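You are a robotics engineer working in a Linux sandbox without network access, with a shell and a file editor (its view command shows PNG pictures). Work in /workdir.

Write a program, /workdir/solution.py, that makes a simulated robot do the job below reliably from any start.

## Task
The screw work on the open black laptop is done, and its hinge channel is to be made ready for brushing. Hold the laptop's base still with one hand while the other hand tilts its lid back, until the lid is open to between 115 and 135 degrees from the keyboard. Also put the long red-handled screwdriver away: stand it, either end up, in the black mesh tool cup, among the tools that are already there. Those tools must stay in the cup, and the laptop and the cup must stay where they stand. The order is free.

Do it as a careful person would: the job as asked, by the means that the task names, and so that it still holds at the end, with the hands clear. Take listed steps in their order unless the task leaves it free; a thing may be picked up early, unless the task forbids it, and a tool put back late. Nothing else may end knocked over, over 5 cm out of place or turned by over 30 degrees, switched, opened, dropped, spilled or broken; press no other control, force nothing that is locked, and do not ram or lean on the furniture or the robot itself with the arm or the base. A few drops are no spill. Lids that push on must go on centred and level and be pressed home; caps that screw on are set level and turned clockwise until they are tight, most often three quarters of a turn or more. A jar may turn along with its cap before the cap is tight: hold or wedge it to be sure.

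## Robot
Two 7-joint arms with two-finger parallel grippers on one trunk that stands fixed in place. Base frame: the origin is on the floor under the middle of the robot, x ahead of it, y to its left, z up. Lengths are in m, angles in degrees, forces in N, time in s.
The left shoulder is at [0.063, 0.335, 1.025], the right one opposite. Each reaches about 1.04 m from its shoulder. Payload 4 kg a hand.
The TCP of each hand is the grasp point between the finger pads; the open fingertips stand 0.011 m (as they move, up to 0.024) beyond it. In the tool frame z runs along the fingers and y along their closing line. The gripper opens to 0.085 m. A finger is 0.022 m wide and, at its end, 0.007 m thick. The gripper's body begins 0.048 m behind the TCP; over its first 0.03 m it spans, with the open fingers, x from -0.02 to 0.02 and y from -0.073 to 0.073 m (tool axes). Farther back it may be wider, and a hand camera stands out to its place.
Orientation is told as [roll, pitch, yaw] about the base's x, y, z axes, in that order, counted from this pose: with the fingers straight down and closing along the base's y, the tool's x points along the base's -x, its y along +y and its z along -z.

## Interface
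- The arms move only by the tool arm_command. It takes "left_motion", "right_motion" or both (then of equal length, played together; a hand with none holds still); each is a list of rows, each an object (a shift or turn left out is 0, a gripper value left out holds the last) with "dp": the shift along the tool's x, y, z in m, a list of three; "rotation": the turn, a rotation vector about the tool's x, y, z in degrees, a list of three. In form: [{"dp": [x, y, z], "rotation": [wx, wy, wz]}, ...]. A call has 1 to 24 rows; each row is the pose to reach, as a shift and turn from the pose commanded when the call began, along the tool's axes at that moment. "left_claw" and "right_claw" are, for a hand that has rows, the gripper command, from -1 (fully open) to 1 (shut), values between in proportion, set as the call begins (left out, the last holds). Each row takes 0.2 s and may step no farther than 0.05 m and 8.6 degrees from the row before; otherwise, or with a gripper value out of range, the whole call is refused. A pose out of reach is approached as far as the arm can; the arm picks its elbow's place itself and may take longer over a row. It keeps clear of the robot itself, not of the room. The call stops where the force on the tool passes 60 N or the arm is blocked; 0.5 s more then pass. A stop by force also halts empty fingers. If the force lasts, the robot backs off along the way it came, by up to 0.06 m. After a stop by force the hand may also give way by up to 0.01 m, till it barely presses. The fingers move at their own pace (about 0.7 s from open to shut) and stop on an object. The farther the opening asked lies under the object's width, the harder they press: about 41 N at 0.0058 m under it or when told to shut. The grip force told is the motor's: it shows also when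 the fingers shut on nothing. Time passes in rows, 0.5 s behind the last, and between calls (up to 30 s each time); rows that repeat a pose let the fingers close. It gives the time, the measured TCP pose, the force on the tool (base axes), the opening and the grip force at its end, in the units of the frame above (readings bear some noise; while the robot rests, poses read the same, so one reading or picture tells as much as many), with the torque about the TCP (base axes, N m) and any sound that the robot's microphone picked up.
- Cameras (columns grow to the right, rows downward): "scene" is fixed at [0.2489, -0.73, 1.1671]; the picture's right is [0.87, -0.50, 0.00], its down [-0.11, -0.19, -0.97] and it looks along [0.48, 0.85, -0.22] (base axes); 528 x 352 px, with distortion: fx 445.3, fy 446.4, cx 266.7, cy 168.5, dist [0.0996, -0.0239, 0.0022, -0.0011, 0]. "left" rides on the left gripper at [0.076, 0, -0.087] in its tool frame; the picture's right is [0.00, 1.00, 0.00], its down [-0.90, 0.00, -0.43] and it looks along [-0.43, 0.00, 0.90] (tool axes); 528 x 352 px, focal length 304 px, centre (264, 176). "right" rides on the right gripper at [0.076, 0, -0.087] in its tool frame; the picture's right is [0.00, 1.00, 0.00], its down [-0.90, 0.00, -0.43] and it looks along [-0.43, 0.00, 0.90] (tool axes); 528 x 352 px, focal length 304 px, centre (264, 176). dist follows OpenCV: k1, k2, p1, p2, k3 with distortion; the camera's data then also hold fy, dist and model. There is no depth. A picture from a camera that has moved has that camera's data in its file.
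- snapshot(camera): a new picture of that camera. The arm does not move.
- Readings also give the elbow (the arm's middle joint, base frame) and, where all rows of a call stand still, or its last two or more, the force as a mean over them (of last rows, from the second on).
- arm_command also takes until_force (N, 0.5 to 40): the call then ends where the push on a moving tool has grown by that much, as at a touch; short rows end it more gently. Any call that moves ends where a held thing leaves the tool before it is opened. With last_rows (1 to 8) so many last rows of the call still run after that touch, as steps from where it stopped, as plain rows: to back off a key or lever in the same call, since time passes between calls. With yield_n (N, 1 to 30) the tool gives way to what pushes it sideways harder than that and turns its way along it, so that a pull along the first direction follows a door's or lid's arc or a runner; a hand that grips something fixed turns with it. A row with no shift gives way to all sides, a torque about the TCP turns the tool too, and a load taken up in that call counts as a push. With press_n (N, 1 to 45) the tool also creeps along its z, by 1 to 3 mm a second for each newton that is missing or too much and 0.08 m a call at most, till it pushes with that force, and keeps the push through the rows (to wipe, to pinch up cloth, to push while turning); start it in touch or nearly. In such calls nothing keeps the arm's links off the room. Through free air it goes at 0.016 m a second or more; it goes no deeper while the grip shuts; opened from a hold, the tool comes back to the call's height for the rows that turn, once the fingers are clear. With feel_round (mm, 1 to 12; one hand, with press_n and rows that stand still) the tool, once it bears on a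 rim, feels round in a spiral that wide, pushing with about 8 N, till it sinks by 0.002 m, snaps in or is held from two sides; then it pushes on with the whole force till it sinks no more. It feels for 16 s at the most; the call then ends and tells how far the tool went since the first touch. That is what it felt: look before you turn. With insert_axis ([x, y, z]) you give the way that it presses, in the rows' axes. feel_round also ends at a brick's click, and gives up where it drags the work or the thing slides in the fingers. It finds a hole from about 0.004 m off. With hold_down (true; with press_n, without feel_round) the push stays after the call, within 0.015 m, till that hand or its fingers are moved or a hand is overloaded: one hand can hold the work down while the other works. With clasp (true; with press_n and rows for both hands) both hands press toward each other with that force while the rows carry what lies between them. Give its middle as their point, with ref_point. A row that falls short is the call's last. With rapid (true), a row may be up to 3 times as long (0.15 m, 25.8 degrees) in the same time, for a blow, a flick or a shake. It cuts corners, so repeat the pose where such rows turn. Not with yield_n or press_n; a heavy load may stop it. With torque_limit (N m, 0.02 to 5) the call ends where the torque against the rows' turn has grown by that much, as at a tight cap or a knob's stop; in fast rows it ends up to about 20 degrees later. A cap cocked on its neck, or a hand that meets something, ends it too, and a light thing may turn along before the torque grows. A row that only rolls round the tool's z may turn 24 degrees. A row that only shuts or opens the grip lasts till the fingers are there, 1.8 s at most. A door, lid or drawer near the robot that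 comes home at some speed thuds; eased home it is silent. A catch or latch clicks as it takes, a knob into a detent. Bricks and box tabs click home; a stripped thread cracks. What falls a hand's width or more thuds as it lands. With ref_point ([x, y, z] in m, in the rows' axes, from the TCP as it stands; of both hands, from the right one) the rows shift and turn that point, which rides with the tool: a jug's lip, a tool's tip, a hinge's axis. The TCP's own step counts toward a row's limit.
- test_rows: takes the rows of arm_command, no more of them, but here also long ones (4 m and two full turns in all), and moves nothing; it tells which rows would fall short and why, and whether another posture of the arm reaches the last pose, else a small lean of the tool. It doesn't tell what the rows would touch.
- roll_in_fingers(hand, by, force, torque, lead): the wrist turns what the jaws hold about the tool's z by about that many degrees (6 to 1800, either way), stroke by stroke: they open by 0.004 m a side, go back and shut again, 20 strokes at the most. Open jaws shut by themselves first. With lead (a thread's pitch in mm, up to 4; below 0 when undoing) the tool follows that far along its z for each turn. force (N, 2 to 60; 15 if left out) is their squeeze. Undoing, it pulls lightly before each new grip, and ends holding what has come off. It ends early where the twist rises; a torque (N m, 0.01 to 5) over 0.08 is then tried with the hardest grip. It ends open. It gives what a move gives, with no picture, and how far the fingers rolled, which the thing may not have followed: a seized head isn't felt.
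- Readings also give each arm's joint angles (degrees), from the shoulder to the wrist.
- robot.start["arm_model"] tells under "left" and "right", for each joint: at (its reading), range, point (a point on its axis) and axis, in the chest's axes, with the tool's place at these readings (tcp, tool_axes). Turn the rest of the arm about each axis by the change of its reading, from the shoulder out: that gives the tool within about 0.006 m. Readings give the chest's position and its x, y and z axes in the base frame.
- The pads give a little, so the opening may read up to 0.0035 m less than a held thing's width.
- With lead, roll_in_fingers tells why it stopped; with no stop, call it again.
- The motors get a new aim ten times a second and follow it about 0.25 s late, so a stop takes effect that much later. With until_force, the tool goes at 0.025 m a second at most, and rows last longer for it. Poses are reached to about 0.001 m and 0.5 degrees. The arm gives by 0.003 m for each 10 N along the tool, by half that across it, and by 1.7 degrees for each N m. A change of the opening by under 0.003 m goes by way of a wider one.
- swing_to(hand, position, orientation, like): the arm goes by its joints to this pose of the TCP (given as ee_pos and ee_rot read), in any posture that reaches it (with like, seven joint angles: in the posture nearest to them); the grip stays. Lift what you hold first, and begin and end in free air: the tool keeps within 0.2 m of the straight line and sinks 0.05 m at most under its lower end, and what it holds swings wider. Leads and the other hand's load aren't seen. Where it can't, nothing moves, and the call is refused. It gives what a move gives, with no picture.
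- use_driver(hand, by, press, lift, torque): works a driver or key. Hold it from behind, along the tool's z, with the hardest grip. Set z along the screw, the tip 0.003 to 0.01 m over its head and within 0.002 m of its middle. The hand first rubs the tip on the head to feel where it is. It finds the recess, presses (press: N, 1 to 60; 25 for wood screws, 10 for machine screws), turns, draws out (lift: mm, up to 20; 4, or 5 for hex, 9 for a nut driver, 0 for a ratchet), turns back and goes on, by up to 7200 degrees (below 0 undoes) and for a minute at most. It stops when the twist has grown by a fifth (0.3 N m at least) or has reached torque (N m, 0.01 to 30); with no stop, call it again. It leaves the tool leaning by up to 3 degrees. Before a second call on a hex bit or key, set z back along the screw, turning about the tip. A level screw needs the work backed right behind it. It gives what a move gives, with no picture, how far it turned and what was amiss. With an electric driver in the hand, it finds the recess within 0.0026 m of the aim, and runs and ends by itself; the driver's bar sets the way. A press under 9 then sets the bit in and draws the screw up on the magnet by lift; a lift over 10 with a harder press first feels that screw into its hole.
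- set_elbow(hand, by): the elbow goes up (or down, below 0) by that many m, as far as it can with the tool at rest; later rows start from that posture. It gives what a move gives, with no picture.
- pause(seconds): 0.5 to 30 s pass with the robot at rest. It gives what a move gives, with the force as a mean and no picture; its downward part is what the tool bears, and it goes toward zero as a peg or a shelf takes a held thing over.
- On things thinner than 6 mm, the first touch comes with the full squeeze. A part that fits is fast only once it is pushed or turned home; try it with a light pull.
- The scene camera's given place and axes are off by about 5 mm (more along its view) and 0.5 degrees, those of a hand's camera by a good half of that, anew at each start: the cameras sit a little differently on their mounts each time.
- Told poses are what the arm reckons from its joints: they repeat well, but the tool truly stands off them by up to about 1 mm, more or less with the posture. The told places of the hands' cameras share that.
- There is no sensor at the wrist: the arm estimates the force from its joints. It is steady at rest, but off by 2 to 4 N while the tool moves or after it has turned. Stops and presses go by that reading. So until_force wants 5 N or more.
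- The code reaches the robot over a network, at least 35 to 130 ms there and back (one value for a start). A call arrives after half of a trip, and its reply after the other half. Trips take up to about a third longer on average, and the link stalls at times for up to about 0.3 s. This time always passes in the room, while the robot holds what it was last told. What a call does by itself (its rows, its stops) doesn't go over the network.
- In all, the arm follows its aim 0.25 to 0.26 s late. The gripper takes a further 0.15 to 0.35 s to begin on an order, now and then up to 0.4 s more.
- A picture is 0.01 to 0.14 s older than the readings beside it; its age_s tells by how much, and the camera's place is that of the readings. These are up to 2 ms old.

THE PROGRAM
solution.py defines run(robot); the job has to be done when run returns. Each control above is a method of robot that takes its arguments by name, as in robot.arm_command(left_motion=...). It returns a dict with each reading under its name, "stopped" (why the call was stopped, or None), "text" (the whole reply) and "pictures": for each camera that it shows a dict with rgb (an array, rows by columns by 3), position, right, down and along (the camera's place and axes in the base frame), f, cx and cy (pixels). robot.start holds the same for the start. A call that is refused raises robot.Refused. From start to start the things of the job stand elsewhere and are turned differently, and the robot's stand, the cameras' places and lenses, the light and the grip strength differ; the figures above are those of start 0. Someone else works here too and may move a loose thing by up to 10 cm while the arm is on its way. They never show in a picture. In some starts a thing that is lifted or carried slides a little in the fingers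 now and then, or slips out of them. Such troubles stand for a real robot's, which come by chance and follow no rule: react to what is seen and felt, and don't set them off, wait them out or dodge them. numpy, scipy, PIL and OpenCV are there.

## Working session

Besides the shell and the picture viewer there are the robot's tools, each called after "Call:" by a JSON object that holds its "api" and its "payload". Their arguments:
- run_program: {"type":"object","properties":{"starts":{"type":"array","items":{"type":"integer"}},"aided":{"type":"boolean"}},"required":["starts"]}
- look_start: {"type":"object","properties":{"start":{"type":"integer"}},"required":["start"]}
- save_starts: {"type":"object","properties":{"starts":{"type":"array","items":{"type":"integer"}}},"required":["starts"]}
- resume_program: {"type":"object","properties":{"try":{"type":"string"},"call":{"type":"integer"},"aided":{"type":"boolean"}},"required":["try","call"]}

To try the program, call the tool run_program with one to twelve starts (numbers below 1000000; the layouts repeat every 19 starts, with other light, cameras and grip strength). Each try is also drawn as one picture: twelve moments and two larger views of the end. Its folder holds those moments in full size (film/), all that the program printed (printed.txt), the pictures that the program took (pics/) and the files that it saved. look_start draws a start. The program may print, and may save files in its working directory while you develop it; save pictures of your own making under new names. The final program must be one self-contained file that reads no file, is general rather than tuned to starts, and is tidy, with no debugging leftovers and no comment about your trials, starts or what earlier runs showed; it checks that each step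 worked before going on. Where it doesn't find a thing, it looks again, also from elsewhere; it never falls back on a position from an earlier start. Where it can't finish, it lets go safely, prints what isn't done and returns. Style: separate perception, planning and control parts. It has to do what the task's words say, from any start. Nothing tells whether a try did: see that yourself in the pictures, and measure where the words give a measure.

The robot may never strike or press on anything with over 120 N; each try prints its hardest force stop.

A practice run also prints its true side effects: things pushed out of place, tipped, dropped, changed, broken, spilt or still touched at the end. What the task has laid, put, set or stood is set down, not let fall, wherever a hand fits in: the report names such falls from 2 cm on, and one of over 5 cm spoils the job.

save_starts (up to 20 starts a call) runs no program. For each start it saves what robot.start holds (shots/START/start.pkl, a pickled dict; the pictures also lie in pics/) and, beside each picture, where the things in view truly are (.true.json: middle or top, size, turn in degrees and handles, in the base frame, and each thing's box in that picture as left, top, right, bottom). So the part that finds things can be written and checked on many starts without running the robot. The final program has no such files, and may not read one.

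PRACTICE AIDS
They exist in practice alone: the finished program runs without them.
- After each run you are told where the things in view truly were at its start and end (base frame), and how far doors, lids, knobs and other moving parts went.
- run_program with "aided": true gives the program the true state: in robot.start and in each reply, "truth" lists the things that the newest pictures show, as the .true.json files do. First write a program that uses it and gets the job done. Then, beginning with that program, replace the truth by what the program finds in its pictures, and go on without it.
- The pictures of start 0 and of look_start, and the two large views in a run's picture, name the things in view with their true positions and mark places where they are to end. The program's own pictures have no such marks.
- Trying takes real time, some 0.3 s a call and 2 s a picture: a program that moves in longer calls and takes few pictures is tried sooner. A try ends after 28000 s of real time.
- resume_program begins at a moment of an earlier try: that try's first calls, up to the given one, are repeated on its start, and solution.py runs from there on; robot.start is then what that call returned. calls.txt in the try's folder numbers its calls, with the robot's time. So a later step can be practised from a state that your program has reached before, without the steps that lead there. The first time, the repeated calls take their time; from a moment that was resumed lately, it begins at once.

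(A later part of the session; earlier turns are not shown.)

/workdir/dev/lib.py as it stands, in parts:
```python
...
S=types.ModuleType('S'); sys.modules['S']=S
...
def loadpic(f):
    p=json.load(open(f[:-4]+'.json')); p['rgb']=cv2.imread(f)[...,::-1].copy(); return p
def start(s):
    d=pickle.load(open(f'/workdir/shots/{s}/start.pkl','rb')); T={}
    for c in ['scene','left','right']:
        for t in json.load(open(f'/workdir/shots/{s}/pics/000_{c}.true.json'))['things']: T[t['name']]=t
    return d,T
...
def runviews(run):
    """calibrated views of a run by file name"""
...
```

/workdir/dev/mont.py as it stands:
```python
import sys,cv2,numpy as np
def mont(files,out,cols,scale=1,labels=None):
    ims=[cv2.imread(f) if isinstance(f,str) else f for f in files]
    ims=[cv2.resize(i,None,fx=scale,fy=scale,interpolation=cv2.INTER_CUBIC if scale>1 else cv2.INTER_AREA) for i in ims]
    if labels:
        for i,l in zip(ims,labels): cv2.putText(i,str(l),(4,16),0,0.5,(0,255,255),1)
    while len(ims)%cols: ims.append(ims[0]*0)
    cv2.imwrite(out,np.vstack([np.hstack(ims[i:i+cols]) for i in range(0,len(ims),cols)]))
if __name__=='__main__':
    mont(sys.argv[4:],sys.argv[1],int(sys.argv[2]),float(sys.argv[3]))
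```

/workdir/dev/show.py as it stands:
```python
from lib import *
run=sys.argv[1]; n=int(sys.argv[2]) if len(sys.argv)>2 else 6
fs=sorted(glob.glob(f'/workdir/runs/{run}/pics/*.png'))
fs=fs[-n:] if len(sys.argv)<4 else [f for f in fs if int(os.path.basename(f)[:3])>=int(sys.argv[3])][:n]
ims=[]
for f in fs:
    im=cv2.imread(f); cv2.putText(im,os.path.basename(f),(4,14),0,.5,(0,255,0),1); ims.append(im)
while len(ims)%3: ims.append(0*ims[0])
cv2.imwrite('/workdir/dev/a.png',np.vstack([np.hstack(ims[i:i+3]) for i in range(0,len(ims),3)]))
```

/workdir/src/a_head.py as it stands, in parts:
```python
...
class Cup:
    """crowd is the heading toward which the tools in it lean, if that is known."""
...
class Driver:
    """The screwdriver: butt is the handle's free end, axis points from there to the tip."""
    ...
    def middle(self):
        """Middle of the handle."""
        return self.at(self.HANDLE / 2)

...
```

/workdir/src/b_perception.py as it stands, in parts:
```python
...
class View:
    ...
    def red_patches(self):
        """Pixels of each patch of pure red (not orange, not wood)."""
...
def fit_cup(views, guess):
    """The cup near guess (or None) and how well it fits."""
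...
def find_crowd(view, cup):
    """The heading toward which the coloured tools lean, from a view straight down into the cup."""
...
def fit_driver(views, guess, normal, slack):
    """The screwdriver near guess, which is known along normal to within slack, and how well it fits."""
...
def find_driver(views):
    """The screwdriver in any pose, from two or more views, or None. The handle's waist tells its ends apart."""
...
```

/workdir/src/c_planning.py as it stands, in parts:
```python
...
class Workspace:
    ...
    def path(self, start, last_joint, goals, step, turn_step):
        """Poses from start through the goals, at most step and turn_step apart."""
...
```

Call:
{"api": "run_program", "payload": {"starts": [9,11,3,19,5,12], "aided": true}}

```text
start 9: the program ran to its end; ended at 74 s after 40 calls; force stops 0; side effects: none; picture: runs/009_start9/film.png
truly, at the start (base frame, m): open laptop middle [0.63, 0.226, 0.779], turned -91.0 degrees; laptop lid middle [0.733, 0.223, 0.898], turned to 85.0 degrees (shut 0.0, open 135.0); red screwdriver middle [0.593, -0.03, 0.78], turned -90.0 degrees; mesh tool cup middle [0.64, -0.17, 0.82], turned -90.0 degrees; right click key middle [0.541, 0.227, 0.787], slid to -0.0 (shut 0.0, open 0.001); black screwdriver middle [0.631, -0.148, 0.854], turned -87.0 degrees; touchpad middle [0.568, 0.246, 0.787], slid to -0.0 (shut 0.0, open 0.001); long nose pliers middle [0.61, -0.171, 0.85], turned -88.0 degrees; orange screwdriver middle [0.636, -0.161, 0.838], turned -89.0 degrees; space key middle [0.61, 0.248, 0.787], slid to -0.0 (shut 0.0, open 0.001); right alt key middle [0.609, 0.199, 0.787], slid to -0.0 (shut 0.0, open 0.001); menu key middle [0.609, 0.183, 0.787], slid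 to -0.0 (shut 0.0, open 0.001); left arrow key middle [0.598, 0.146, 0.787], slid to -0.0 (shut 0.0, open 0.001); teal precision screwdriver middle [0.634, -0.186, 0.84], turned -98.0 degrees; right ctrl key middle [0.608, 0.165, 0.787], slid to -0.0 (shut 0.0, open 0.001); left alt key middle [0.611, 0.297, 0.787], slid to -0.0 (shut 0.0, open 0.001)
truly, at the end (base frame, m): open laptop middle [0.63, 0.226, 0.779], turned -91.0 degrees; laptop lid middle [0.733, 0.223, 0.898], turned to 85.0 degrees (shut 0.0, open 135.0); red screwdriver middle [0.645, -0.153, 0.865], turned 23.0 degrees; mesh tool cup middle [0.64, -0.17, 0.82], turned -90.0 degrees; teal precision screwdriver middle [0.634, -0.186, 0.84], turned -98.0 degrees; long nose pliers middle [0.61, -0.171, 0.85], turned -88.0 degrees; black screwdriver middle [0.631, -0.148, 0.854], turned -87.0 degrees; orange screwdriver middle [0.636, -0.161, 0.838], turned -89.0 degrees; teal precision screwdriver middle [0.633, -0.171, 0.833], turned -88.0 degrees; grey precision screwdriver middle [0.65, -0.162, 0.83], turned -163.0 degrees; wad of old tape middle [0.569, -0.211, 0.775]; blue microfibre cloth middle [0.67, -0.438, 0.773], its own corners [[0.59, -0.368, 0.773], [0.6, -0.518, 0.773], [0.749, -0.507, 0.773], [0.74, -0.357, 0.773]], 100% lying open; wad of old tape middle [0.55, -0.48, 0.775]; loose letter t keycap middle [0.715, -0.185, 0.771], turned -78.0 degrees; spare letter e keycap middle [0.8, -0.324, 0.775], turned -103.0 degrees; spare letter k keycap middle [0.8, -0.353, 0.775], turned -66.0 degrees
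truly, parts that move: laptop lid turns from 0 (shut) to 135 (open) degrees: 85 at the start, 85 to 85 on the way, 85 at the end; right click key slides from 0 (shut) to 1 (open) mm: -0 at the start, -0 to -0 on the way, -0 at the end; touchpad slides from 0 (shut) to 1 (open) mm: -0 at the start, -0 to -0 on the way, -0 at the end; space key slides from 0 (shut) to 1 (open) mm: -0 at the start, -0 to -0 on the way, -0 at the end; right alt key slides from 0 (shut) to 1 (open) mm: -0 at the start, -0 to -0 on the way, -0 at the end; menu key slides from 0 (shut) to 1 (open) mm: -0 at the start, -0 to -0 on the way, -0 at the end; left arrow key slides from 0 (shut) to 1 (open) mm: -0 at the start, -0 to -0 on the way, -0 at the end; right ctrl key slides from 0 (shut) to 1 (open) mm: -0 at the start, -0 to -0 on the way, -0 at the end
[(0.032, -5.0, 12.0, 135.0)]
DBG mount [-3.000e-04  1.000e-04  4.000e-04  1.342e-01] 0.66
DBG mount [ 0.0012 -0.0017 -0.0062  0.1992] 0.59
DBG remeasure [-0.1776  0.      0.0153] 0.0022 [-0.0003  0.0037  0.    ]
DBG remeasure [-0.1766  0.      0.0169] 0.0018 [-0.0007  0.0036  0.    ]
DBG left 0.0028
DBG final tip [ 0.0322 -0.0226  0.0056] mid [0.0044 0.0178 0.0961] tilt 28.5 [0.0009 0.0014 0.    ]
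True

start 11: the program ran to its end; ended at 77 s after 41 calls; force stops 0; side effects: none; picture: runs/009_start11/film.png
truly, at the start (base frame, m): open laptop middle [0.58, 0.176, 0.779], turned -91.0 degrees; laptop lid middle [0.683, 0.173, 0.898], turned to 85.0 degrees (shut 0.0, open 135.0); red screwdriver middle [0.543, -0.08, 0.78], turned -90.0 degrees; mesh tool cup middle [0.59, -0.22, 0.82], turned -90.0 degrees; black screwdriver middle [0.581, -0.198, 0.854], turned -87.0 degrees; right click key middle [0.491, 0.177, 0.787], slid to -0.0 (shut 0.0, open 0.001); touchpad middle [0.518, 0.196, 0.787], slid to -0.0 (shut 0.0, open 0.001); long nose pliers middle [0.56, -0.221, 0.85], turned -88.0 degrees; orange screwdriver middle [0.586, -0.211, 0.838], turned -89.0 degrees; space key middle [0.56, 0.198, 0.787], slid to -0.0 (shut 0.0, open 0.001); right alt key middle [0.559, 0.149, 0.787], slid to -0.0 (shut 0.0, open 0.001); left alt key middle [0.561, 0.247, 0.787], slid to -0.0 (shut 0.0, open 0.001); menu key middle [0.559, 0.133, 0.787], slid to -0.0 (shut 0.0, open 0.001); home key middle [0.562, 0.264, 0.787], slid to -0.0 (shut 0.0, open 0.001); teal precision screwdriver middle [0.584, -0.236, 0.84], turned -98.0 degrees; letter b key middle [0.578, 0.195, 0.787], slid to -0.0 (shut 0.0, open 0.001)
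truly, at the end (base frame, m): open laptop middle [0.58, 0.176, 0.779], turned -91.0 degrees; laptop lid middle [0.683, 0.173, 0.898], turned to 85.0 degrees (shut 0.0, open 135.0); red screwdriver middle [0.606, -0.197, 0.863], turned -17.0 degrees; mesh tool cup middle [0.59, -0.22, 0.82], turned -90.0 degrees; teal precision screwdriver middle [0.583, -0.235, 0.84], turned -98.0 degrees; long nose pliers middle [0.56, -0.221, 0.85], turned -88.0 degrees; black screwdriver middle [0.582, -0.198, 0.855], turned -88.0 degrees; orange screwdriver middle [0.587, -0.211, 0.838], turned -89.0 degrees; teal precision screwdriver middle [0.584, -0.221, 0.833], turned -87.0 degrees; grey precision screwdriver middle [0.6, -0.213, 0.83], turned -144.0 degrees; wad of old tape middle [0.519, -0.261, 0.775]; blue microfibre cloth middle [0.62, -0.488, 0.773], its own corners [[0.54, -0.418, 0.773], [0.55, -0.568, 0.773], [0.699, -0.557, 0.773], [0.69, -0.407, 0.773]], 100% lying open; wad of old tape middle [0.5, -0.53, 0.775]; loose letter t keycap middle [0.665, -0.235, 0.771], turned -78.0 degrees; right arrow key middle [0.547, 0.055, 0.787], slid to -0.0 (shut 0.0, open 0.001); page down key middle [0.559, 0.055, 0.787], slid to -0.0 (shut 0.0, open 0.001)
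truly, parts that move: laptop lid turns from 0 (shut) to 135 (open) degrees: 85 at the start, 85 to 85 on the way, 85 at the end; right click key slides from 0 (shut) to 1 (open) mm: -0 at the start, -0 to -0 on the way, -0 at the end; touchpad slides from 0 (shut) to 1 (open) mm: -0 at the start, -0 to -0 on the way, -0 at the end; space key slides from 0 (shut) to 1 (open) mm: -0 at the start, -0 to -0 on the way, -0 at the end; right alt key slides from 0 (shut) to 1 (open) mm: -0 at the start, -0 to -0 on the way, -0 at the end; left alt key slides from 0 (shut) to 1 (open) mm: -0 at the start, -0 to -0 on the way, -0 at the end; menu key slides from 0 (shut) to 1 (open) mm: -0 at the start, -0 to -0 on the way, -0 at the end; home key slides from 0 (shut) to 1 (open) mm: -0 at the start, -0 to -0 on the way, -0 at the end
[(0.032, -5.0, 12.0, 135.0)]
DBG mount [-2.000e-04 -1.400e-03 -6.000e-04 -2.721e-01] 0.58
DBG mount [-0.0021 -0.0024  0.0064 -0.2653] 0.73
DBG remeasure [-1.80e-01  1.00e-04  2.88e-02] 0.0136 [-0.0015  0.0044  0.    ]
DBG remeasure [-0.1794  0.      0.0294] 0.0008 [-0.0019  0.0045  0.    ]
DBG left 0.0017
DBG final tip [ 0.0274 -0.0287  0.0026] mid [0.0163 0.0225 0.0913] tilt 30.6 [0.0001 0.0034 0.    ]
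True

start 3: the program ran to its end; ended at 77 s after 41 calls; force stops 0; side effects: none; picture: runs/009_start3/film.png
truly, at the start (base frame, m): open laptop middle [0.63, 0.226, 0.779], turned -91.0 degrees; laptop lid middle [0.733, 0.223, 0.898], turned to 85.0 degrees (shut 0.0, open 135.0); red screwdriver middle [0.593, -0.03, 0.78], turned -90.0 degrees; mesh tool cup middle [0.64, -0.17, 0.82], turned -90.0 degrees; black screwdriver middle [0.631, -0.148, 0.854], turned -87.0 degrees; long nose pliers middle [0.61, -0.171, 0.85], turned -88.0 degrees; orange screwdriver middle [0.636, -0.161, 0.838], turned -89.0 degrees; teal precision screwdriver middle [0.634, -0.186, 0.84], turned -98.0 degrees; teal precision screwdriver middle [0.633, -0.171, 0.833], turned -88.0 degrees; grey precision screwdriver middle [0.65, -0.163, 0.83], turned -143.0 degrees; wad of old tape middle [0.569, -0.211, 0.775]
truly, at the end (base frame, m): open laptop middle [0.63, 0.226, 0.779], turned -91.0 degrees; laptop lid middle [0.733, 0.223, 0.898], turned to 85.0 degrees (shut 0.0, open 135.0); red screwdriver middle [0.638, -0.159, 0.865], turned 15.0 degrees; mesh tool cup middle [0.64, -0.17, 0.82], turned -90.0 degrees; teal precision screwdriver middle [0.634, -0.185, 0.84], turned -98.0 degrees; long nose pliers middle [0.61, -0.171, 0.85], turned -88.0 degrees; black screwdriver middle [0.631, -0.148, 0.855], turned -86.0 degrees; orange screwdriver middle [0.636, -0.161, 0.838], turned -89.0 degrees; teal precision screwdriver middle [0.634, -0.171, 0.833], turned -87.0 degrees; grey precision screwdriver middle [0.65, -0.162, 0.831], turned -148.0 degrees; wad of old tape middle [0.569, -0.211, 0.775]; blue microfibre cloth middle [0.67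, -0.438, 0.773], its own corners [[0.59, -0.368, 0.773], [0.6, -0.518, 0.773], [0.749, -0.507, 0.773], [0.74, -0.357, 0.773]], 100% lying open; wad of old tape middle [0.55, -0.48, 0.775]; loose letter t keycap middle [0.715, -0.185, 0.771], turned -78.0 degrees; spare letter e keycap middle [0.8, -0.324, 0.775], turned -103.0 degrees; spare letter k keycap middle [0.8, -0.353, 0.775], turned -66.0 degrees
truly, parts that move: laptop lid turns from 0 (shut) to 135 (open) degrees: 85 at the start, 85 to 85 on the way, 85 at the end; right click key slides from 0 (shut) to 1 (open) mm: -0 at the start, -0 to -0 on the way, -0 at the end; touchpad slides from 0 (shut) to 1 (open) mm: -0 at the start, -0 to -0 on the way, -0 at the end; space key slides from 0 (shut) to 1 (open) mm: -0 at the start, -0 to -0 on the way, -0 at the end; right alt key slides from 0 (shut) to 1 (open) mm: -0 at the start, -0 to -0 on the way, -0 at the end; menu key slides from 0 (shut) to 1 (open) mm: -0 at the start, -0 to -0 on the way, -0 at the end; letter n key slides from 0 (shut) to 1 (open) mm: -0 at the start, -0 to -0 on the way, -0 at the end; page down key slides from 0 (shut) to 1 (open) mm: -0 at the start, -0 to -0 on the way, -0 at the end
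[(0.033, -30.0, 14.0, 140.0)]
DBG mount [-0.0011 -0.0002  0.0033 -0.0857] 0.68
DBG mount [ 2.900e-03  1.000e-04 -1.200e-03  1.245e-01] 0.61
DBG remeasure [-1.753e-01  1.000e-04  2.050e-02] 0.0047 [0.0046 0.0026 0.    ]
DBG remeasure [-1.729e-01  1.000e-04  2.080e-02] 0.0024 [0.0039 0.0025 0.    ]
DBG left 0.0046
DBG final tip [ 0.0288 -0.026   0.0029] mid [-0.0052  0.0113  0.0927] tilt 29.3 [0.0038 0.0024 0.    ]
True

start 19: the program ran to its end; ended at 24 s after 14 calls; force stops 0; side effects: none; picture: runs/009_start19/film.png
truly, at the start (base frame, m): open laptop middle [0.68, 0.127, 0.779], turned -91.0 degrees; laptop lid middle [0.783, 0.123, 0.898], turned to 85.0 degrees (shut 0.0, open 135.0); red screwdriver middle [0.643, -0.13, 0.78], turned -90.0 degrees; mesh tool cup middle [0.69, -0.27, 0.82], turned -90.0 degrees; black screwdriver middle [0.681, -0.248, 0.854], turned -87.0 degrees; long nose pliers middle [0.66, -0.271, 0.85], turned -88.0 degrees; orange screwdriver middle [0.686, -0.261, 0.838], turned -89.0 degrees; teal precision screwdriver middle [0.683, -0.271, 0.833], turned -88.0 degrees; teal precision screwdriver middle [0.684, -0.286, 0.84], turned -98.0 degrees; right click key middle [0.59, 0.127, 0.787], slid to -0.0 (shut 0.0, open 0.001); touchpad middle [0.618, 0.146, 0.787], slid to -0.0 (shut 0.0, open 0.001); grey precision screwdriver middle [0.701, -0.263, 0.83], turned -143.0 degrees; left alt key middle [0.661, 0.197, 0.787], slid to -0.0 (shut 0.0, open 0.001); home key middle [0.662, 0.214, 0.787], slid to -0.0 (shut 0.0, open 0.001); space key middle [0.66, 0.148, 0.787], slid to -0.0 (shut 0.0, open 0.001); fn key middle [0.662, 0.229, 0.787], slid to -0.0 (shut 0.0, open 0.001)
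truly, at the end (base frame, m): open laptop middle [0.68, 0.127, 0.779], turned -91.0 degrees; laptop lid middle [0.783, 0.123, 0.898], turned to 85.0 degrees (shut 0.0, open 135.0); red screwdriver middle [0.643, -0.13, 0.78], turned -90.0 degrees; mesh tool cup middle [0.69, -0.27, 0.82], turned -90.0 degrees; black screwdriver middle [0.681, -0.248, 0.854], turned -87.0 degrees; orange screwdriver middle [0.686, -0.261, 0.838], turned -89.0 degrees; grey precision screwdriver middle [0.701, -0.263, 0.83], turned -143.0 degrees; long nose pliers middle [0.66, -0.271, 0.85], turned -88.0 degrees; teal precision screwdriver middle [0.683, -0.271, 0.833], turned -88.0 degrees; teal precision screwdriver middle [0.684, -0.286, 0.84], turned -98.0 degrees; page down key middle [0.659, 0.005, 0.787], slid to -0.0 (shut 0.0, open 0.001); right arrow key middle [0.647, 0.006, 0.787], slid to -0.0 (shut 0.0, open 0.001); backslash key middle [0.709, 0.007, 0.787], slid to -0.0 (shut 0.0, open 0.001); enter key middle [0.692, 0.014, 0.787], slid to -0.0 (shut 0.0, open 0.001); right shift key middle [0.675, 0.019, 0.787], slid to -0.0 (shut 0.0, open 0.001); backspace key middle [0.727, 0.008, 0.787], slid to -0.0 (shut 0.0, open 0.001)
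truly, parts that move: laptop lid turns from 0 (shut) to 135 (open) degrees: 85 at the start, 85 to 85 on the way, 85 at the end; right click key slides from 0 (shut) to 1 (open) mm: -0 at the start, -0 to -0 on the way, -0 at the end; touchpad slides from 0 (shut) to 1 (open) mm: -0 at the start, -0 to -0 on the way, -0 at the end; left alt key slides from 0 (shut) to 1 (open) mm: -0 at the start, -0 to -0 on the way, -0 at the end; home key slides from 0 (shut) to 1 (open) mm: -0 at the start, -0 to -0 on the way, -0 at the end; space key slides from 0 (shut) to 1 (open) mm: -0 at the start, -0 to -0 on the way, -0 at the end; fn key slides from 0 (shut) to 1 (open) mm: -0 at the start, -0 to -0 on the way, -0 at the end; left ctrl key slides from 0 (shut) to 1 (open) mm: -0 at the start, -0 to -0 on the way, -0 at the end
[(0.033, -30.0, 14.0, 140.0)]
DBG mount [-0.0006  0.0015  0.0012 -0.072 ] 0.56
DBG mount [ 0.0029 -0.0017  0.0003  0.1311] 0.63
the screwdriver lies where the hand cannot take it

start 5: the program ran to its end; ended at 79 s after 41 calls; force stops 0; side effects: none; picture: runs/009_start5/film.png
truly, at the start (base frame, m): open laptop middle [0.58, 0.176, 0.779], turned -91.0 degrees; laptop lid middle [0.683, 0.173, 0.898], turned to 85.0 degrees (shut 0.0, open 135.0); red screwdriver middle [0.543, -0.08, 0.78], turned -90.0 degrees; mesh tool cup middle [0.59, -0.22, 0.82], turned -90.0 degrees; black screwdriver middle [0.581, -0.198, 0.854], turned -87.0 degrees; right click key middle [0.491, 0.177, 0.787], slid to -0.0 (shut 0.0, open 0.001); touchpad middle [0.518, 0.196, 0.787], slid to -0.0 (shut 0.0, open 0.001); long nose pliers middle [0.56, -0.221, 0.85], turned -88.0 degrees; orange screwdriver middle [0.586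, -0.211, 0.838], turned -89.0 degrees; left alt key middle [0.561, 0.247, 0.787], slid to -0.0 (shut 0.0, open 0.001); home key middle [0.562, 0.264, 0.787], slid to -0.0 (shut 0.0, open 0.001); teal precision screwdriver middle [0.584, -0.236, 0.84], turned -98.0 degrees; space key middle [0.56, 0.198, 0.787], slid to -0.0 (shut 0.0, open 0.001); fn key middle [0.562, 0.279, 0.787], slid to -0.0 (shut 0.0, open 0.001); left ctrl key middle [0.562, 0.298, 0.787], slid to -0.0 (shut 0.0, open 0.001); teal precision screwdriver middle [0.583, -0.221, 0.833], turned -88.0 degrees
truly, at the end (base frame, m): open laptop middle [0.58, 0.176, 0.779], turned -91.0 degrees; laptop lid middle [0.683, 0.173, 0.898], turned to 85.0 degrees (shut 0.0, open 135.0); red screwdriver middle [0.601, -0.192, 0.875], turned 23.0 degrees; mesh tool cup middle [0.59, -0.22, 0.82], turned -90.0 degrees; teal precision screwdriver middle [0.584, -0.236, 0.84], turned -98.0 degrees; long nose pliers middle [0.56, -0.221, 0.85], turned -88.0 degrees; black screwdriver middle [0.582, -0.198, 0.855], turned -87.0 degrees; orange screwdriver middle [0.588, -0.211, 0.837], turned -92.0 degrees; teal precision screwdriver middle [0.584, -0.221, 0.833], turned -88.0 degrees; grey precision screwdriver middle [0.601, -0.213, 0.83], turned -142.0 degrees; wad of old tape middle [0.519, -0.261, 0.775]; blue microfibre cloth middle [0.62, -0.488, 0.773], its own corners [[0.54, -0.418, 0.773], [0.55, -0.568, 0.773], [0.699, -0.557, 0.773], [0.69, -0.407, 0.773]], 100% lying open; wad of old tape middle [0.5, -0.53, 0.775]; loose letter t keycap middle [0.665, -0.235, 0.771], turned -78.0 degrees; right arrow key middle [0.547, 0.055, 0.787], slid to -0.0 (shut 0.0, open 0.001); page down key middle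 [0.559, 0.055, 0.787], slid to -0.0 (shut 0.0, open 0.001)
truly, parts that move: laptop lid turns from 0 (shut) to 135 (open) degrees: 85 at the start, 85 to 85 on the way, 85 at the end; right click key slides from 0 (shut) to 1 (open) mm: -0 at the start, -0 to -0 on the way, -0 at the end; touchpad slides from 0 (shut) to 1 (open) mm: -0 at the start, -0 to -0 on the way, -0 at the end; left alt key slides from 0 (shut) to 1 (open) mm: -0 at the start, -0 to -0 on the way, -0 at the end; home key slides from 0 (shut) to 1 (open) mm: -0 at the start, -0 to -0 on the way, -0 at the end; space key slides from 0 (shut) to 1 (open) mm: -0 at the start, -0 to -0 on the way, -0 at the end; fn key slides from 0 (shut) to 1 (open) mm: -0 at the start, -0 to -0 on the way, -0 at the end; left ctrl key slides from 0 (shut) to 1 (open) mm: -0 at the start, -0 to -0 on the way, -0 at the end
[(0.033, 25.0, 10.0, 150.0)]
DBG mount [ 0.0021 -0.0024 -0.0012 -0.1592] 0.62
DBG mount [-0.0003  0.006  -0.0051  0.0447] 0.65
DBG remeasure [-0.1784  0.      0.0151] 0.0013 [-0.0037 -0.0006  0.    ]
DBG remeasure [-0.1783  0.      0.0161] 0.001 [-0.003  -0.0001  0.    ]
DBG left 0.0015
DBG final tip [0.0306 0.0166 0.007 ] mid [0.0109 0.0276 0.1074] tilt 12.7 [ 0.0004 -0.0015  0.    ]
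True

start 12: the program ran to its end; ended at 76 s after 41 calls; force stops 0; side effects: none; picture: runs/009_start12/film.png
truly, at the start (base frame, m): open laptop middle [0.58, 0.126, 0.779], turned -91.0 degrees; laptop lid middle [0.683, 0.123, 0.898], turned to 85.0 degrees (shut 0.0, open 135.0); red screwdriver middle [0.543, -0.13, 0.78], turned -90.0 degrees; mesh tool cup middle [0.59, -0.27, 0.82], turned -90.0 degrees; black screwdriver middle [0.581, -0.248, 0.854], turned -87.0 degrees; long nose pliers middle [0.56, -0.271, 0.85], turned -88.0 degrees; orange screwdriver middle [0.586, -0.261, 0.838], turned -89.0 degrees; teal precision screwdriver middle [0.584, -0.286, 0.84], turned -98.0 degrees; teal precision screwdriver middle [0.583, -0.271, 0.833], turned -88.0 degrees; grey precision screwdriver middle [0.6, -0.263, 0.83], turned -143.0 degrees; right click key middle [0.491, 0.127, 0.787], slid to -0.0 (shut 0.0, open 0.001); touchpad middle [0.518, 0.146, 0.787], slid to -0.0 (shut 0.0, open 0.001); wad of old tape middle [0.519, -0.311, 0.775]; home key middle [0.562, 0.214, 0.787], slid to -0.0 (shut 0.0, open 0.001); fn key middle [0.562, 0.229, 0.787], slid to -0.0 (shut 0.0, open 0.001); left alt key middle [0.561, 0.197, 0.787], slid to -0.0 (shut 0.0, open 0.001)
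truly, at the end (base frame, m): open laptop middle [0.58, 0.126, 0.779], turned -91.0 degrees; laptop lid middle [0.683, 0.123, 0.898], turned to 85.0 degrees (shut 0.0, open 135.0); red screwdriver middle [0.601, -0.243, 0.874], turned 59.0 degrees; mesh tool cup middle [0.59, -0.27, 0.82], turned -90.0 degrees; teal precision screwdriver middle [0.584, -0.286, 0.84], turned -98.0 degrees; long nose pliers middle [0.56, -0.271, 0.85], turned -88.0 degrees; black screwdriver middle [0.582, -0.248, 0.855], turned -88.0 degrees; orange screwdriver middle [0.588, -0.262, 0.837], turned -93.0 degrees; teal precision screwdriver middle [0.584, -0.272, 0.833], turned -89.0 degrees; grey precision screwdriver middle [0.601, -0.263, 0.83], turned -142.0 degrees; wad of old tape middle [0.519, -0.311, 0.775]; blue microfibre cloth middle [0.62, -0.538, 0.773], its own corners [[0.54, -0.468, 0.773], [0.55, -0.618, 0.773], [0.699, -0.607, 0.773], [0.69, -0.457, 0.773]], 100% lying open; wad of old tape middle [0.5, -0.58, 0.775]; right arrow key middle [0.547, 0.005, 0.787], slid to -0.0 (shut 0.0, open 0.001); page down key middle [0.559, 0.005, 0.787], slid to -0.0 (shut 0.0, open 0.001); down arrow key middle [0.548, 0.026, 0.787], slid to -0.0 (shut 0.0, open 0.001)
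truly, parts that move: laptop lid turns from 0 (shut) to 135 (open) degrees: 85 at the start, 85 to 85 on the way, 85 at the end; right click key slides from 0 (shut) to 1 (open) mm: -0 at the start, -0 to -0 on the way, -0 at the end; touchpad slides from 0 (shut) to 1 (open) mm: -0 at the start, -0 to -0 on the way, -0 at the end; home key slides from 0 (shut) to 1 (open) mm: -0 at the start, -0 to -0 on the way, -0 at the end; fn key slides from 0 (shut) to 1 (open) mm: -0 at the start, -0 to -0 on the way, -0 at the end; left alt key slides from 0 (shut) to 1 (open) mm: -0 at the start, -0 to -0 on the way, -0 at the end; left ctrl key slides from 0 (shut) to 1 (open) mm: -0 at the start, -0 to -0 on the way, -0 at the end; letter z key slides from 0 (shut) to 1 (open) mm: -0 at the start, -0 to -0 on the way, -0 at the end
[(0.033, 25.0, 10.0, 150.0)]
DBG mount [ 0.001  -0.001  -0.0078  0.0564] 0.5
DBG mount [ 0.0007  0.0023 -0.0003  0.0476] 0.71
DBG remeasure [-1.774e-01  1.000e-04  1.450e-02] 0.0019 [-0.0008  0.0015  0.    ]
DBG remeasure [-0.1767  0.      0.0148] 0.0007 [-0.0009  0.0017  0.    ]
DBG left 0.0035
DBG final tip [0.0364 0.0154 0.0069] mid [0.0109 0.027  0.106 ] tilt 15.7 [-0.0002  0.0011  0.    ]
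True
```

```bash
cd /workdir/dev; python3 show.py 009_start19 6; cat > t9.py <<'E'
from lib import *
V=runviews('009_start19'); k=[x for x in V if 'right' in x]; print(k)
vs=[V[x] for x in k[-2:]]
d=S.find_driver(vs); print(d)
for v in vs: print([len(p) for p in v.red_patches()])
E
python3 t9.py
```

```text
['000_right', '004_right', '011_right', '013_right', '015_right', '017_right']
Driver(butt=array([ 0.7479, -0.1293,  0.7701]), axis=array([-0.9999, -0.0004,  0.0166]))
[890, 94]
[1042]
```

View /workdir/dev/a.png

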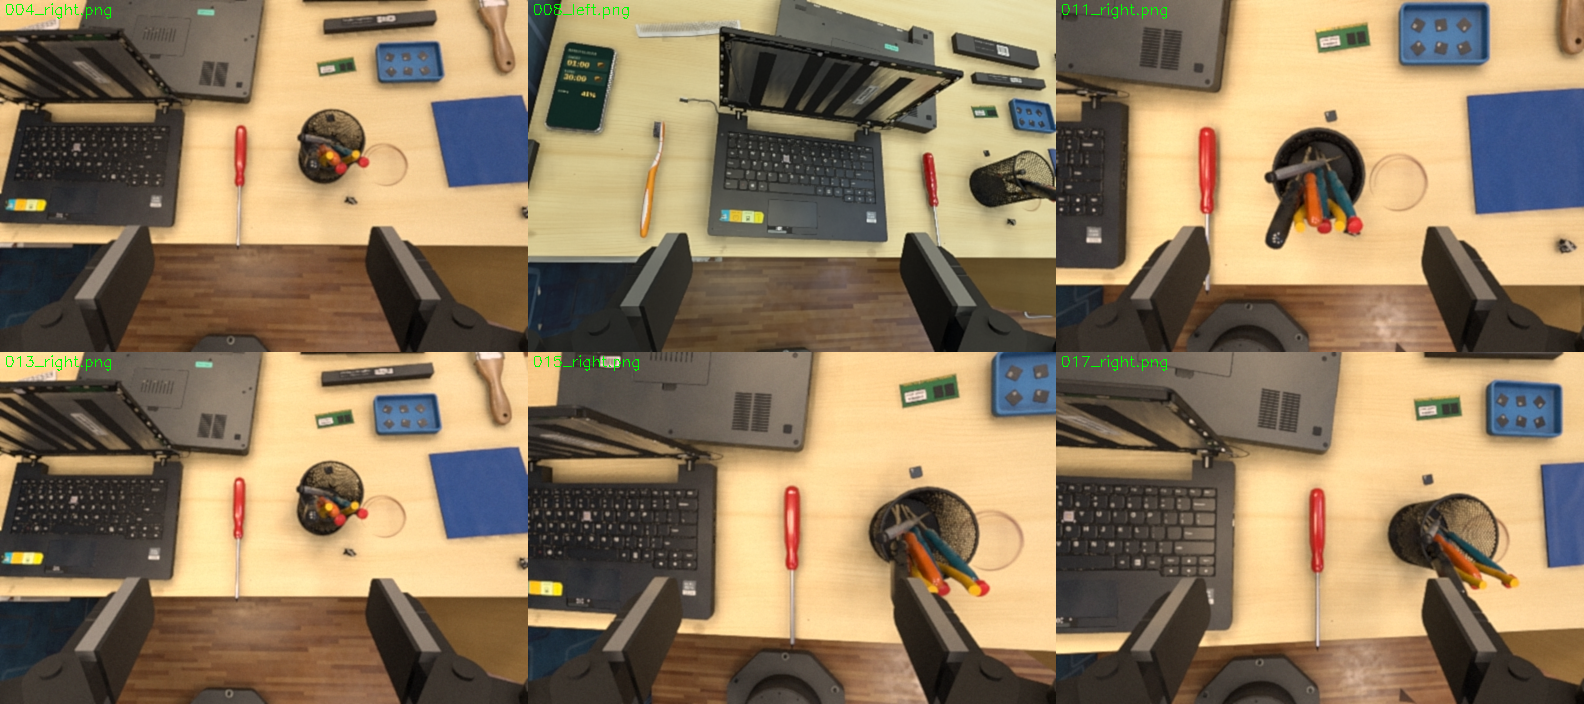

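```bash
cd /workdir/dev; tail -7 ../runs/009_start19/log.txt | cut -c1-150; cat > t9.py <<'E'
from lib import *
for run in sorted(os.path.basename(r) for r in glob.glob('/workdir/runs/009*')):
    V=runviews(run); k=[x for x in V if 'right' in x][4:6]
    s=int(run.split('start')[1]); _,T=start(s); c=np.array(T['red screwdriver']['centre']); c[2]=.7795
    true=S.Driver(c+[.106,0,0],np.array([-1.,0,0]))
    out=[]
    for x in k:
        v=V[x]; d,sup=S.fit_driver([v],true,S.UP,.0003); cup=S.fit_cup([v],S.Cup(np.array(T['mesh tool cup']['centre'])-[0,0,.05]))[0]
        out.append((x,np.round((d.middle-true.middle)[:2]*1000,1).tolist(),cup and np.round((cup.foot[:2]-T['mesh tool cup']['centre'][:2])*1000,1).tolist(),loadpic(f'/workdir/runs/{run}/pics/{x}.png')['age_s']))
    print(run,out, round((S.find_driver([V[x] for x in k]).middle[2]-.7795)*1000,1))
    if s==19: print([V[x].tool.position for x in k])
E
python3 t9.py
```

```text
look right [-0.00063693  0.00150783  0.00115597 -0.07202109]
20.7 r n6 ['right_claw'] [0.5355, -0.1918, 1.1539] [-3.9, 39.1, 177.6] F[-2.0, -2.1, 4.2] w0.0852 g0.0 q[6, 0, -18, 99, 18, 44, -34]  
look right [-0.00063693  0.00150783  0.00115597 -0.07202109]
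22.4 r n5 ['right_claw'] [0.6645, -0.1661, 1.0587] [-8.4, 25.0, 176.3] F[-1.9, -2.3, 4.5] w0.0852 g0.0 q[4, 27, -17, 76, 11, 52, -25]  
look right [-0.00063693  0.00150783  0.00115597 -0.07202109]
23.8 r n3 ['right_claw'] [0.6657, -0.0962, 1.0585] [8.2, 25.4, -176.7] F[-1.3, -2.4, 2.6] w0.0852 g0.2 q[25, 34, -9, 64, 27, 66, -38]  
look right [-0.00063693  0.00150783  0.00115597 -0.07202109]
009_start11 [('015_right', [0.9, -0.9], [0.9, -0.8], 0.051), ('017_right', [0.7, -0.9], [0.8, -0.0], 0.028)] -0.3
009_start12 [('015_right', [2.3, -2.7], [0.6, -1.3], 0.03), ('017_right', [2.8, -2.1], [1.3, -0.9], 0.051)] -2.6
009_start19 [('015_right', [-0.8, -0.3], [-1.6, 0.3], 0.112), ('017_right', [-1.5, 1.5], [-1.9, 2.2], 0.112)] -8.4
[array([ 0.6643, -0.1656,  1.058 ]), array([ 0.665 , -0.094 ,  1.0586])]
009_start3 [('015_right', [-2.6, 0.6], [-2.2, 1.4], 0.035), ('017_right', [-2.2, 0.5], [-2.6, 1.6], 0.03)] -0.7
009_start5 [('015_right', [2.6, -0.9], [2.1, -1.0], 0.037), ('017_right', [1.6, -0.5], [1.6, 0.4], 0.025)] -2.3
009_start9 [('015_right', [0.6, -1.6], [0.4, -1.2], 0.031), ('017_right', [1.2, -1.7], [1.0, -1.1], 0.024)] -0.6
```

```bash
cd /workdir/dev; for s in 11 9 3 5 12; do grep -A2 "n4 \['right_claw'\]" ../runs/009_start$s/log.txt | grep -v look | grep -B0 -A2 " 0.79" | head -3| cut -c1-130; done; python3 - <<'E'
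from lib import *
ims=[]
for s in (11,5,12):
    fs=sorted(glob.glob(f'/workdir/runs/009_start{s}/pics/*.png'))
    ims+=[cv2.imread(fs[-3]),cv2.imread(fs[-2])]
cv2.imwrite('a.png',np.vstack([np.hstack(ims[0::2]),np.hstack(ims[1::2])]))
for s in (11,5,12,9,3,19):
    V=runviews(f'009_start{s}'); v=V['011_right']; _,T=start(s)
    print(S.find_crowd(v,S.fit_cup([v],S.Cup(np.array(T['mesh tool cup']['centre'])-[0,0,.05]))[0]))
E
```

```text
32.7 r n4 ['right_claw'] [0.6191, -0.0804, 0.7956] [-0.1, 0.3, 179.8] F[-0.4, -0.1, -0.5] w0.022 g36.9 q[24, 54, 1, 67, -1, 58, -2
34.0 r n4 [] [0.6191, -0.0807, 0.8406] [-0.1, 0.3, 179.8] F[-0.2, -1.3, -0.9] w0.022 g36.7 q[24, 51, 1, 65, -1, 64, -24]  
40.2 r n24 [] [0.5838, -0.1547, 1.0992] [9.2, 56.4, -100.4] F[-4.9, 3.8, -1.9] w0.0192 g37.0 q[-40, 29, -47, 95, -43, 49, 101]  
33.5 r n4 ['right_claw'] [0.6696, -0.031, 0.7959] [0.0, 0.2, -179.9] F[0.4, 0.1, 0.1] w0.0223 g39.8 q[26, 65, 0, 44, 0, 71, -26]  
34.9 r n4 [] [0.6688, -0.0309, 0.8412] [0.0, 0.2, -179.9] F[-0.2, -0.6, -1.7] w0.0223 g39.8 q[26, 62, 0, 41, 0, 77, -26]  
40.2 r n24 [] [0.6191, -0.1396, 1.1276] [44.2, 78.3, -41.0] F[-0.1, 1.5, -2.1] w0.0223 g40.1 q[-39, 71, -82, 67, -11, 68, 95]  
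33.5 r n4 ['right_claw'] [0.6679, -0.0305, 0.796] [0.5, -0.4, 179.7] F[-0.3, 0.9, 0.9] w0.0224 g23.9 q[27, 65, 1, 43, -1, 73, -26]
34.9 r n4 [] [0.6684, -0.0299, 0.8415] [0.5, -0.4, 179.7] F[0.2, -0.7, -2.2] w0.0224 g24.1 q[27, 63, 1, 39, -1, 78, -26]  
40.4 r n24 [] [0.6147, -0.1185, 1.1067] [17.6, 61.2, -100.8] F[0.2, 4.5, 2.0] w0.0224 g24.1 q[-48, 41, -73, 100, -21, 22, 81]  
34.6 r n4 ['right_claw'] [0.6196, -0.08, 0.796] [-0.2, 0.1, -179.8] F[-0.3, 0.0, 0.2] w0.0224 g24.0 q[24, 55, 0, 67, 0, 59, -24]  
36.0 r n4 [] [0.6193, -0.0802, 0.8408] [-0.1, 0.2, -179.8] F[-2.3, 0.4, 0.1] w0.0224 g23.9 q[24, 51, 0, 65, 0, 64, -24]  
42.2 r n24 [] [0.5848, -0.1597, 1.1037] [10.3, 59.1, -101.8] F[1.6, -3.7, -0.7] w0.0221 g23.6 q[-48, 32, -57, 98, -40, 43, 99]  
33.4 r n4 ['right_claw'] [0.6198, -0.1312, 0.7948] [-0.1, -0.2, 179.8] F[0.9, 0.4, 0.4] w0.0222 g37.2 q[4, 57, -32, 70, 30, 61, -3
34.8 r n4 [] [0.62, -0.1316, 0.8403] [-0.1, -0.2, 179.8] F[0.2, -0.4, -1.7] w0.0222 g36.4 q[4, 54, -32, 68, 28, 66, -38]  
40.2 r n24 [] [0.5677, -0.2378, 1.1237] [34.3, 76.8, -43.1] F[0.2, -0.9, -1.7] w0.0222 g36.9 q[-45, 82, -104, 62, 11, 86, 81]  Traceback (most recent call last):
  File "<stdin>", line 8, in <module>
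KeyError: '011_right'
```

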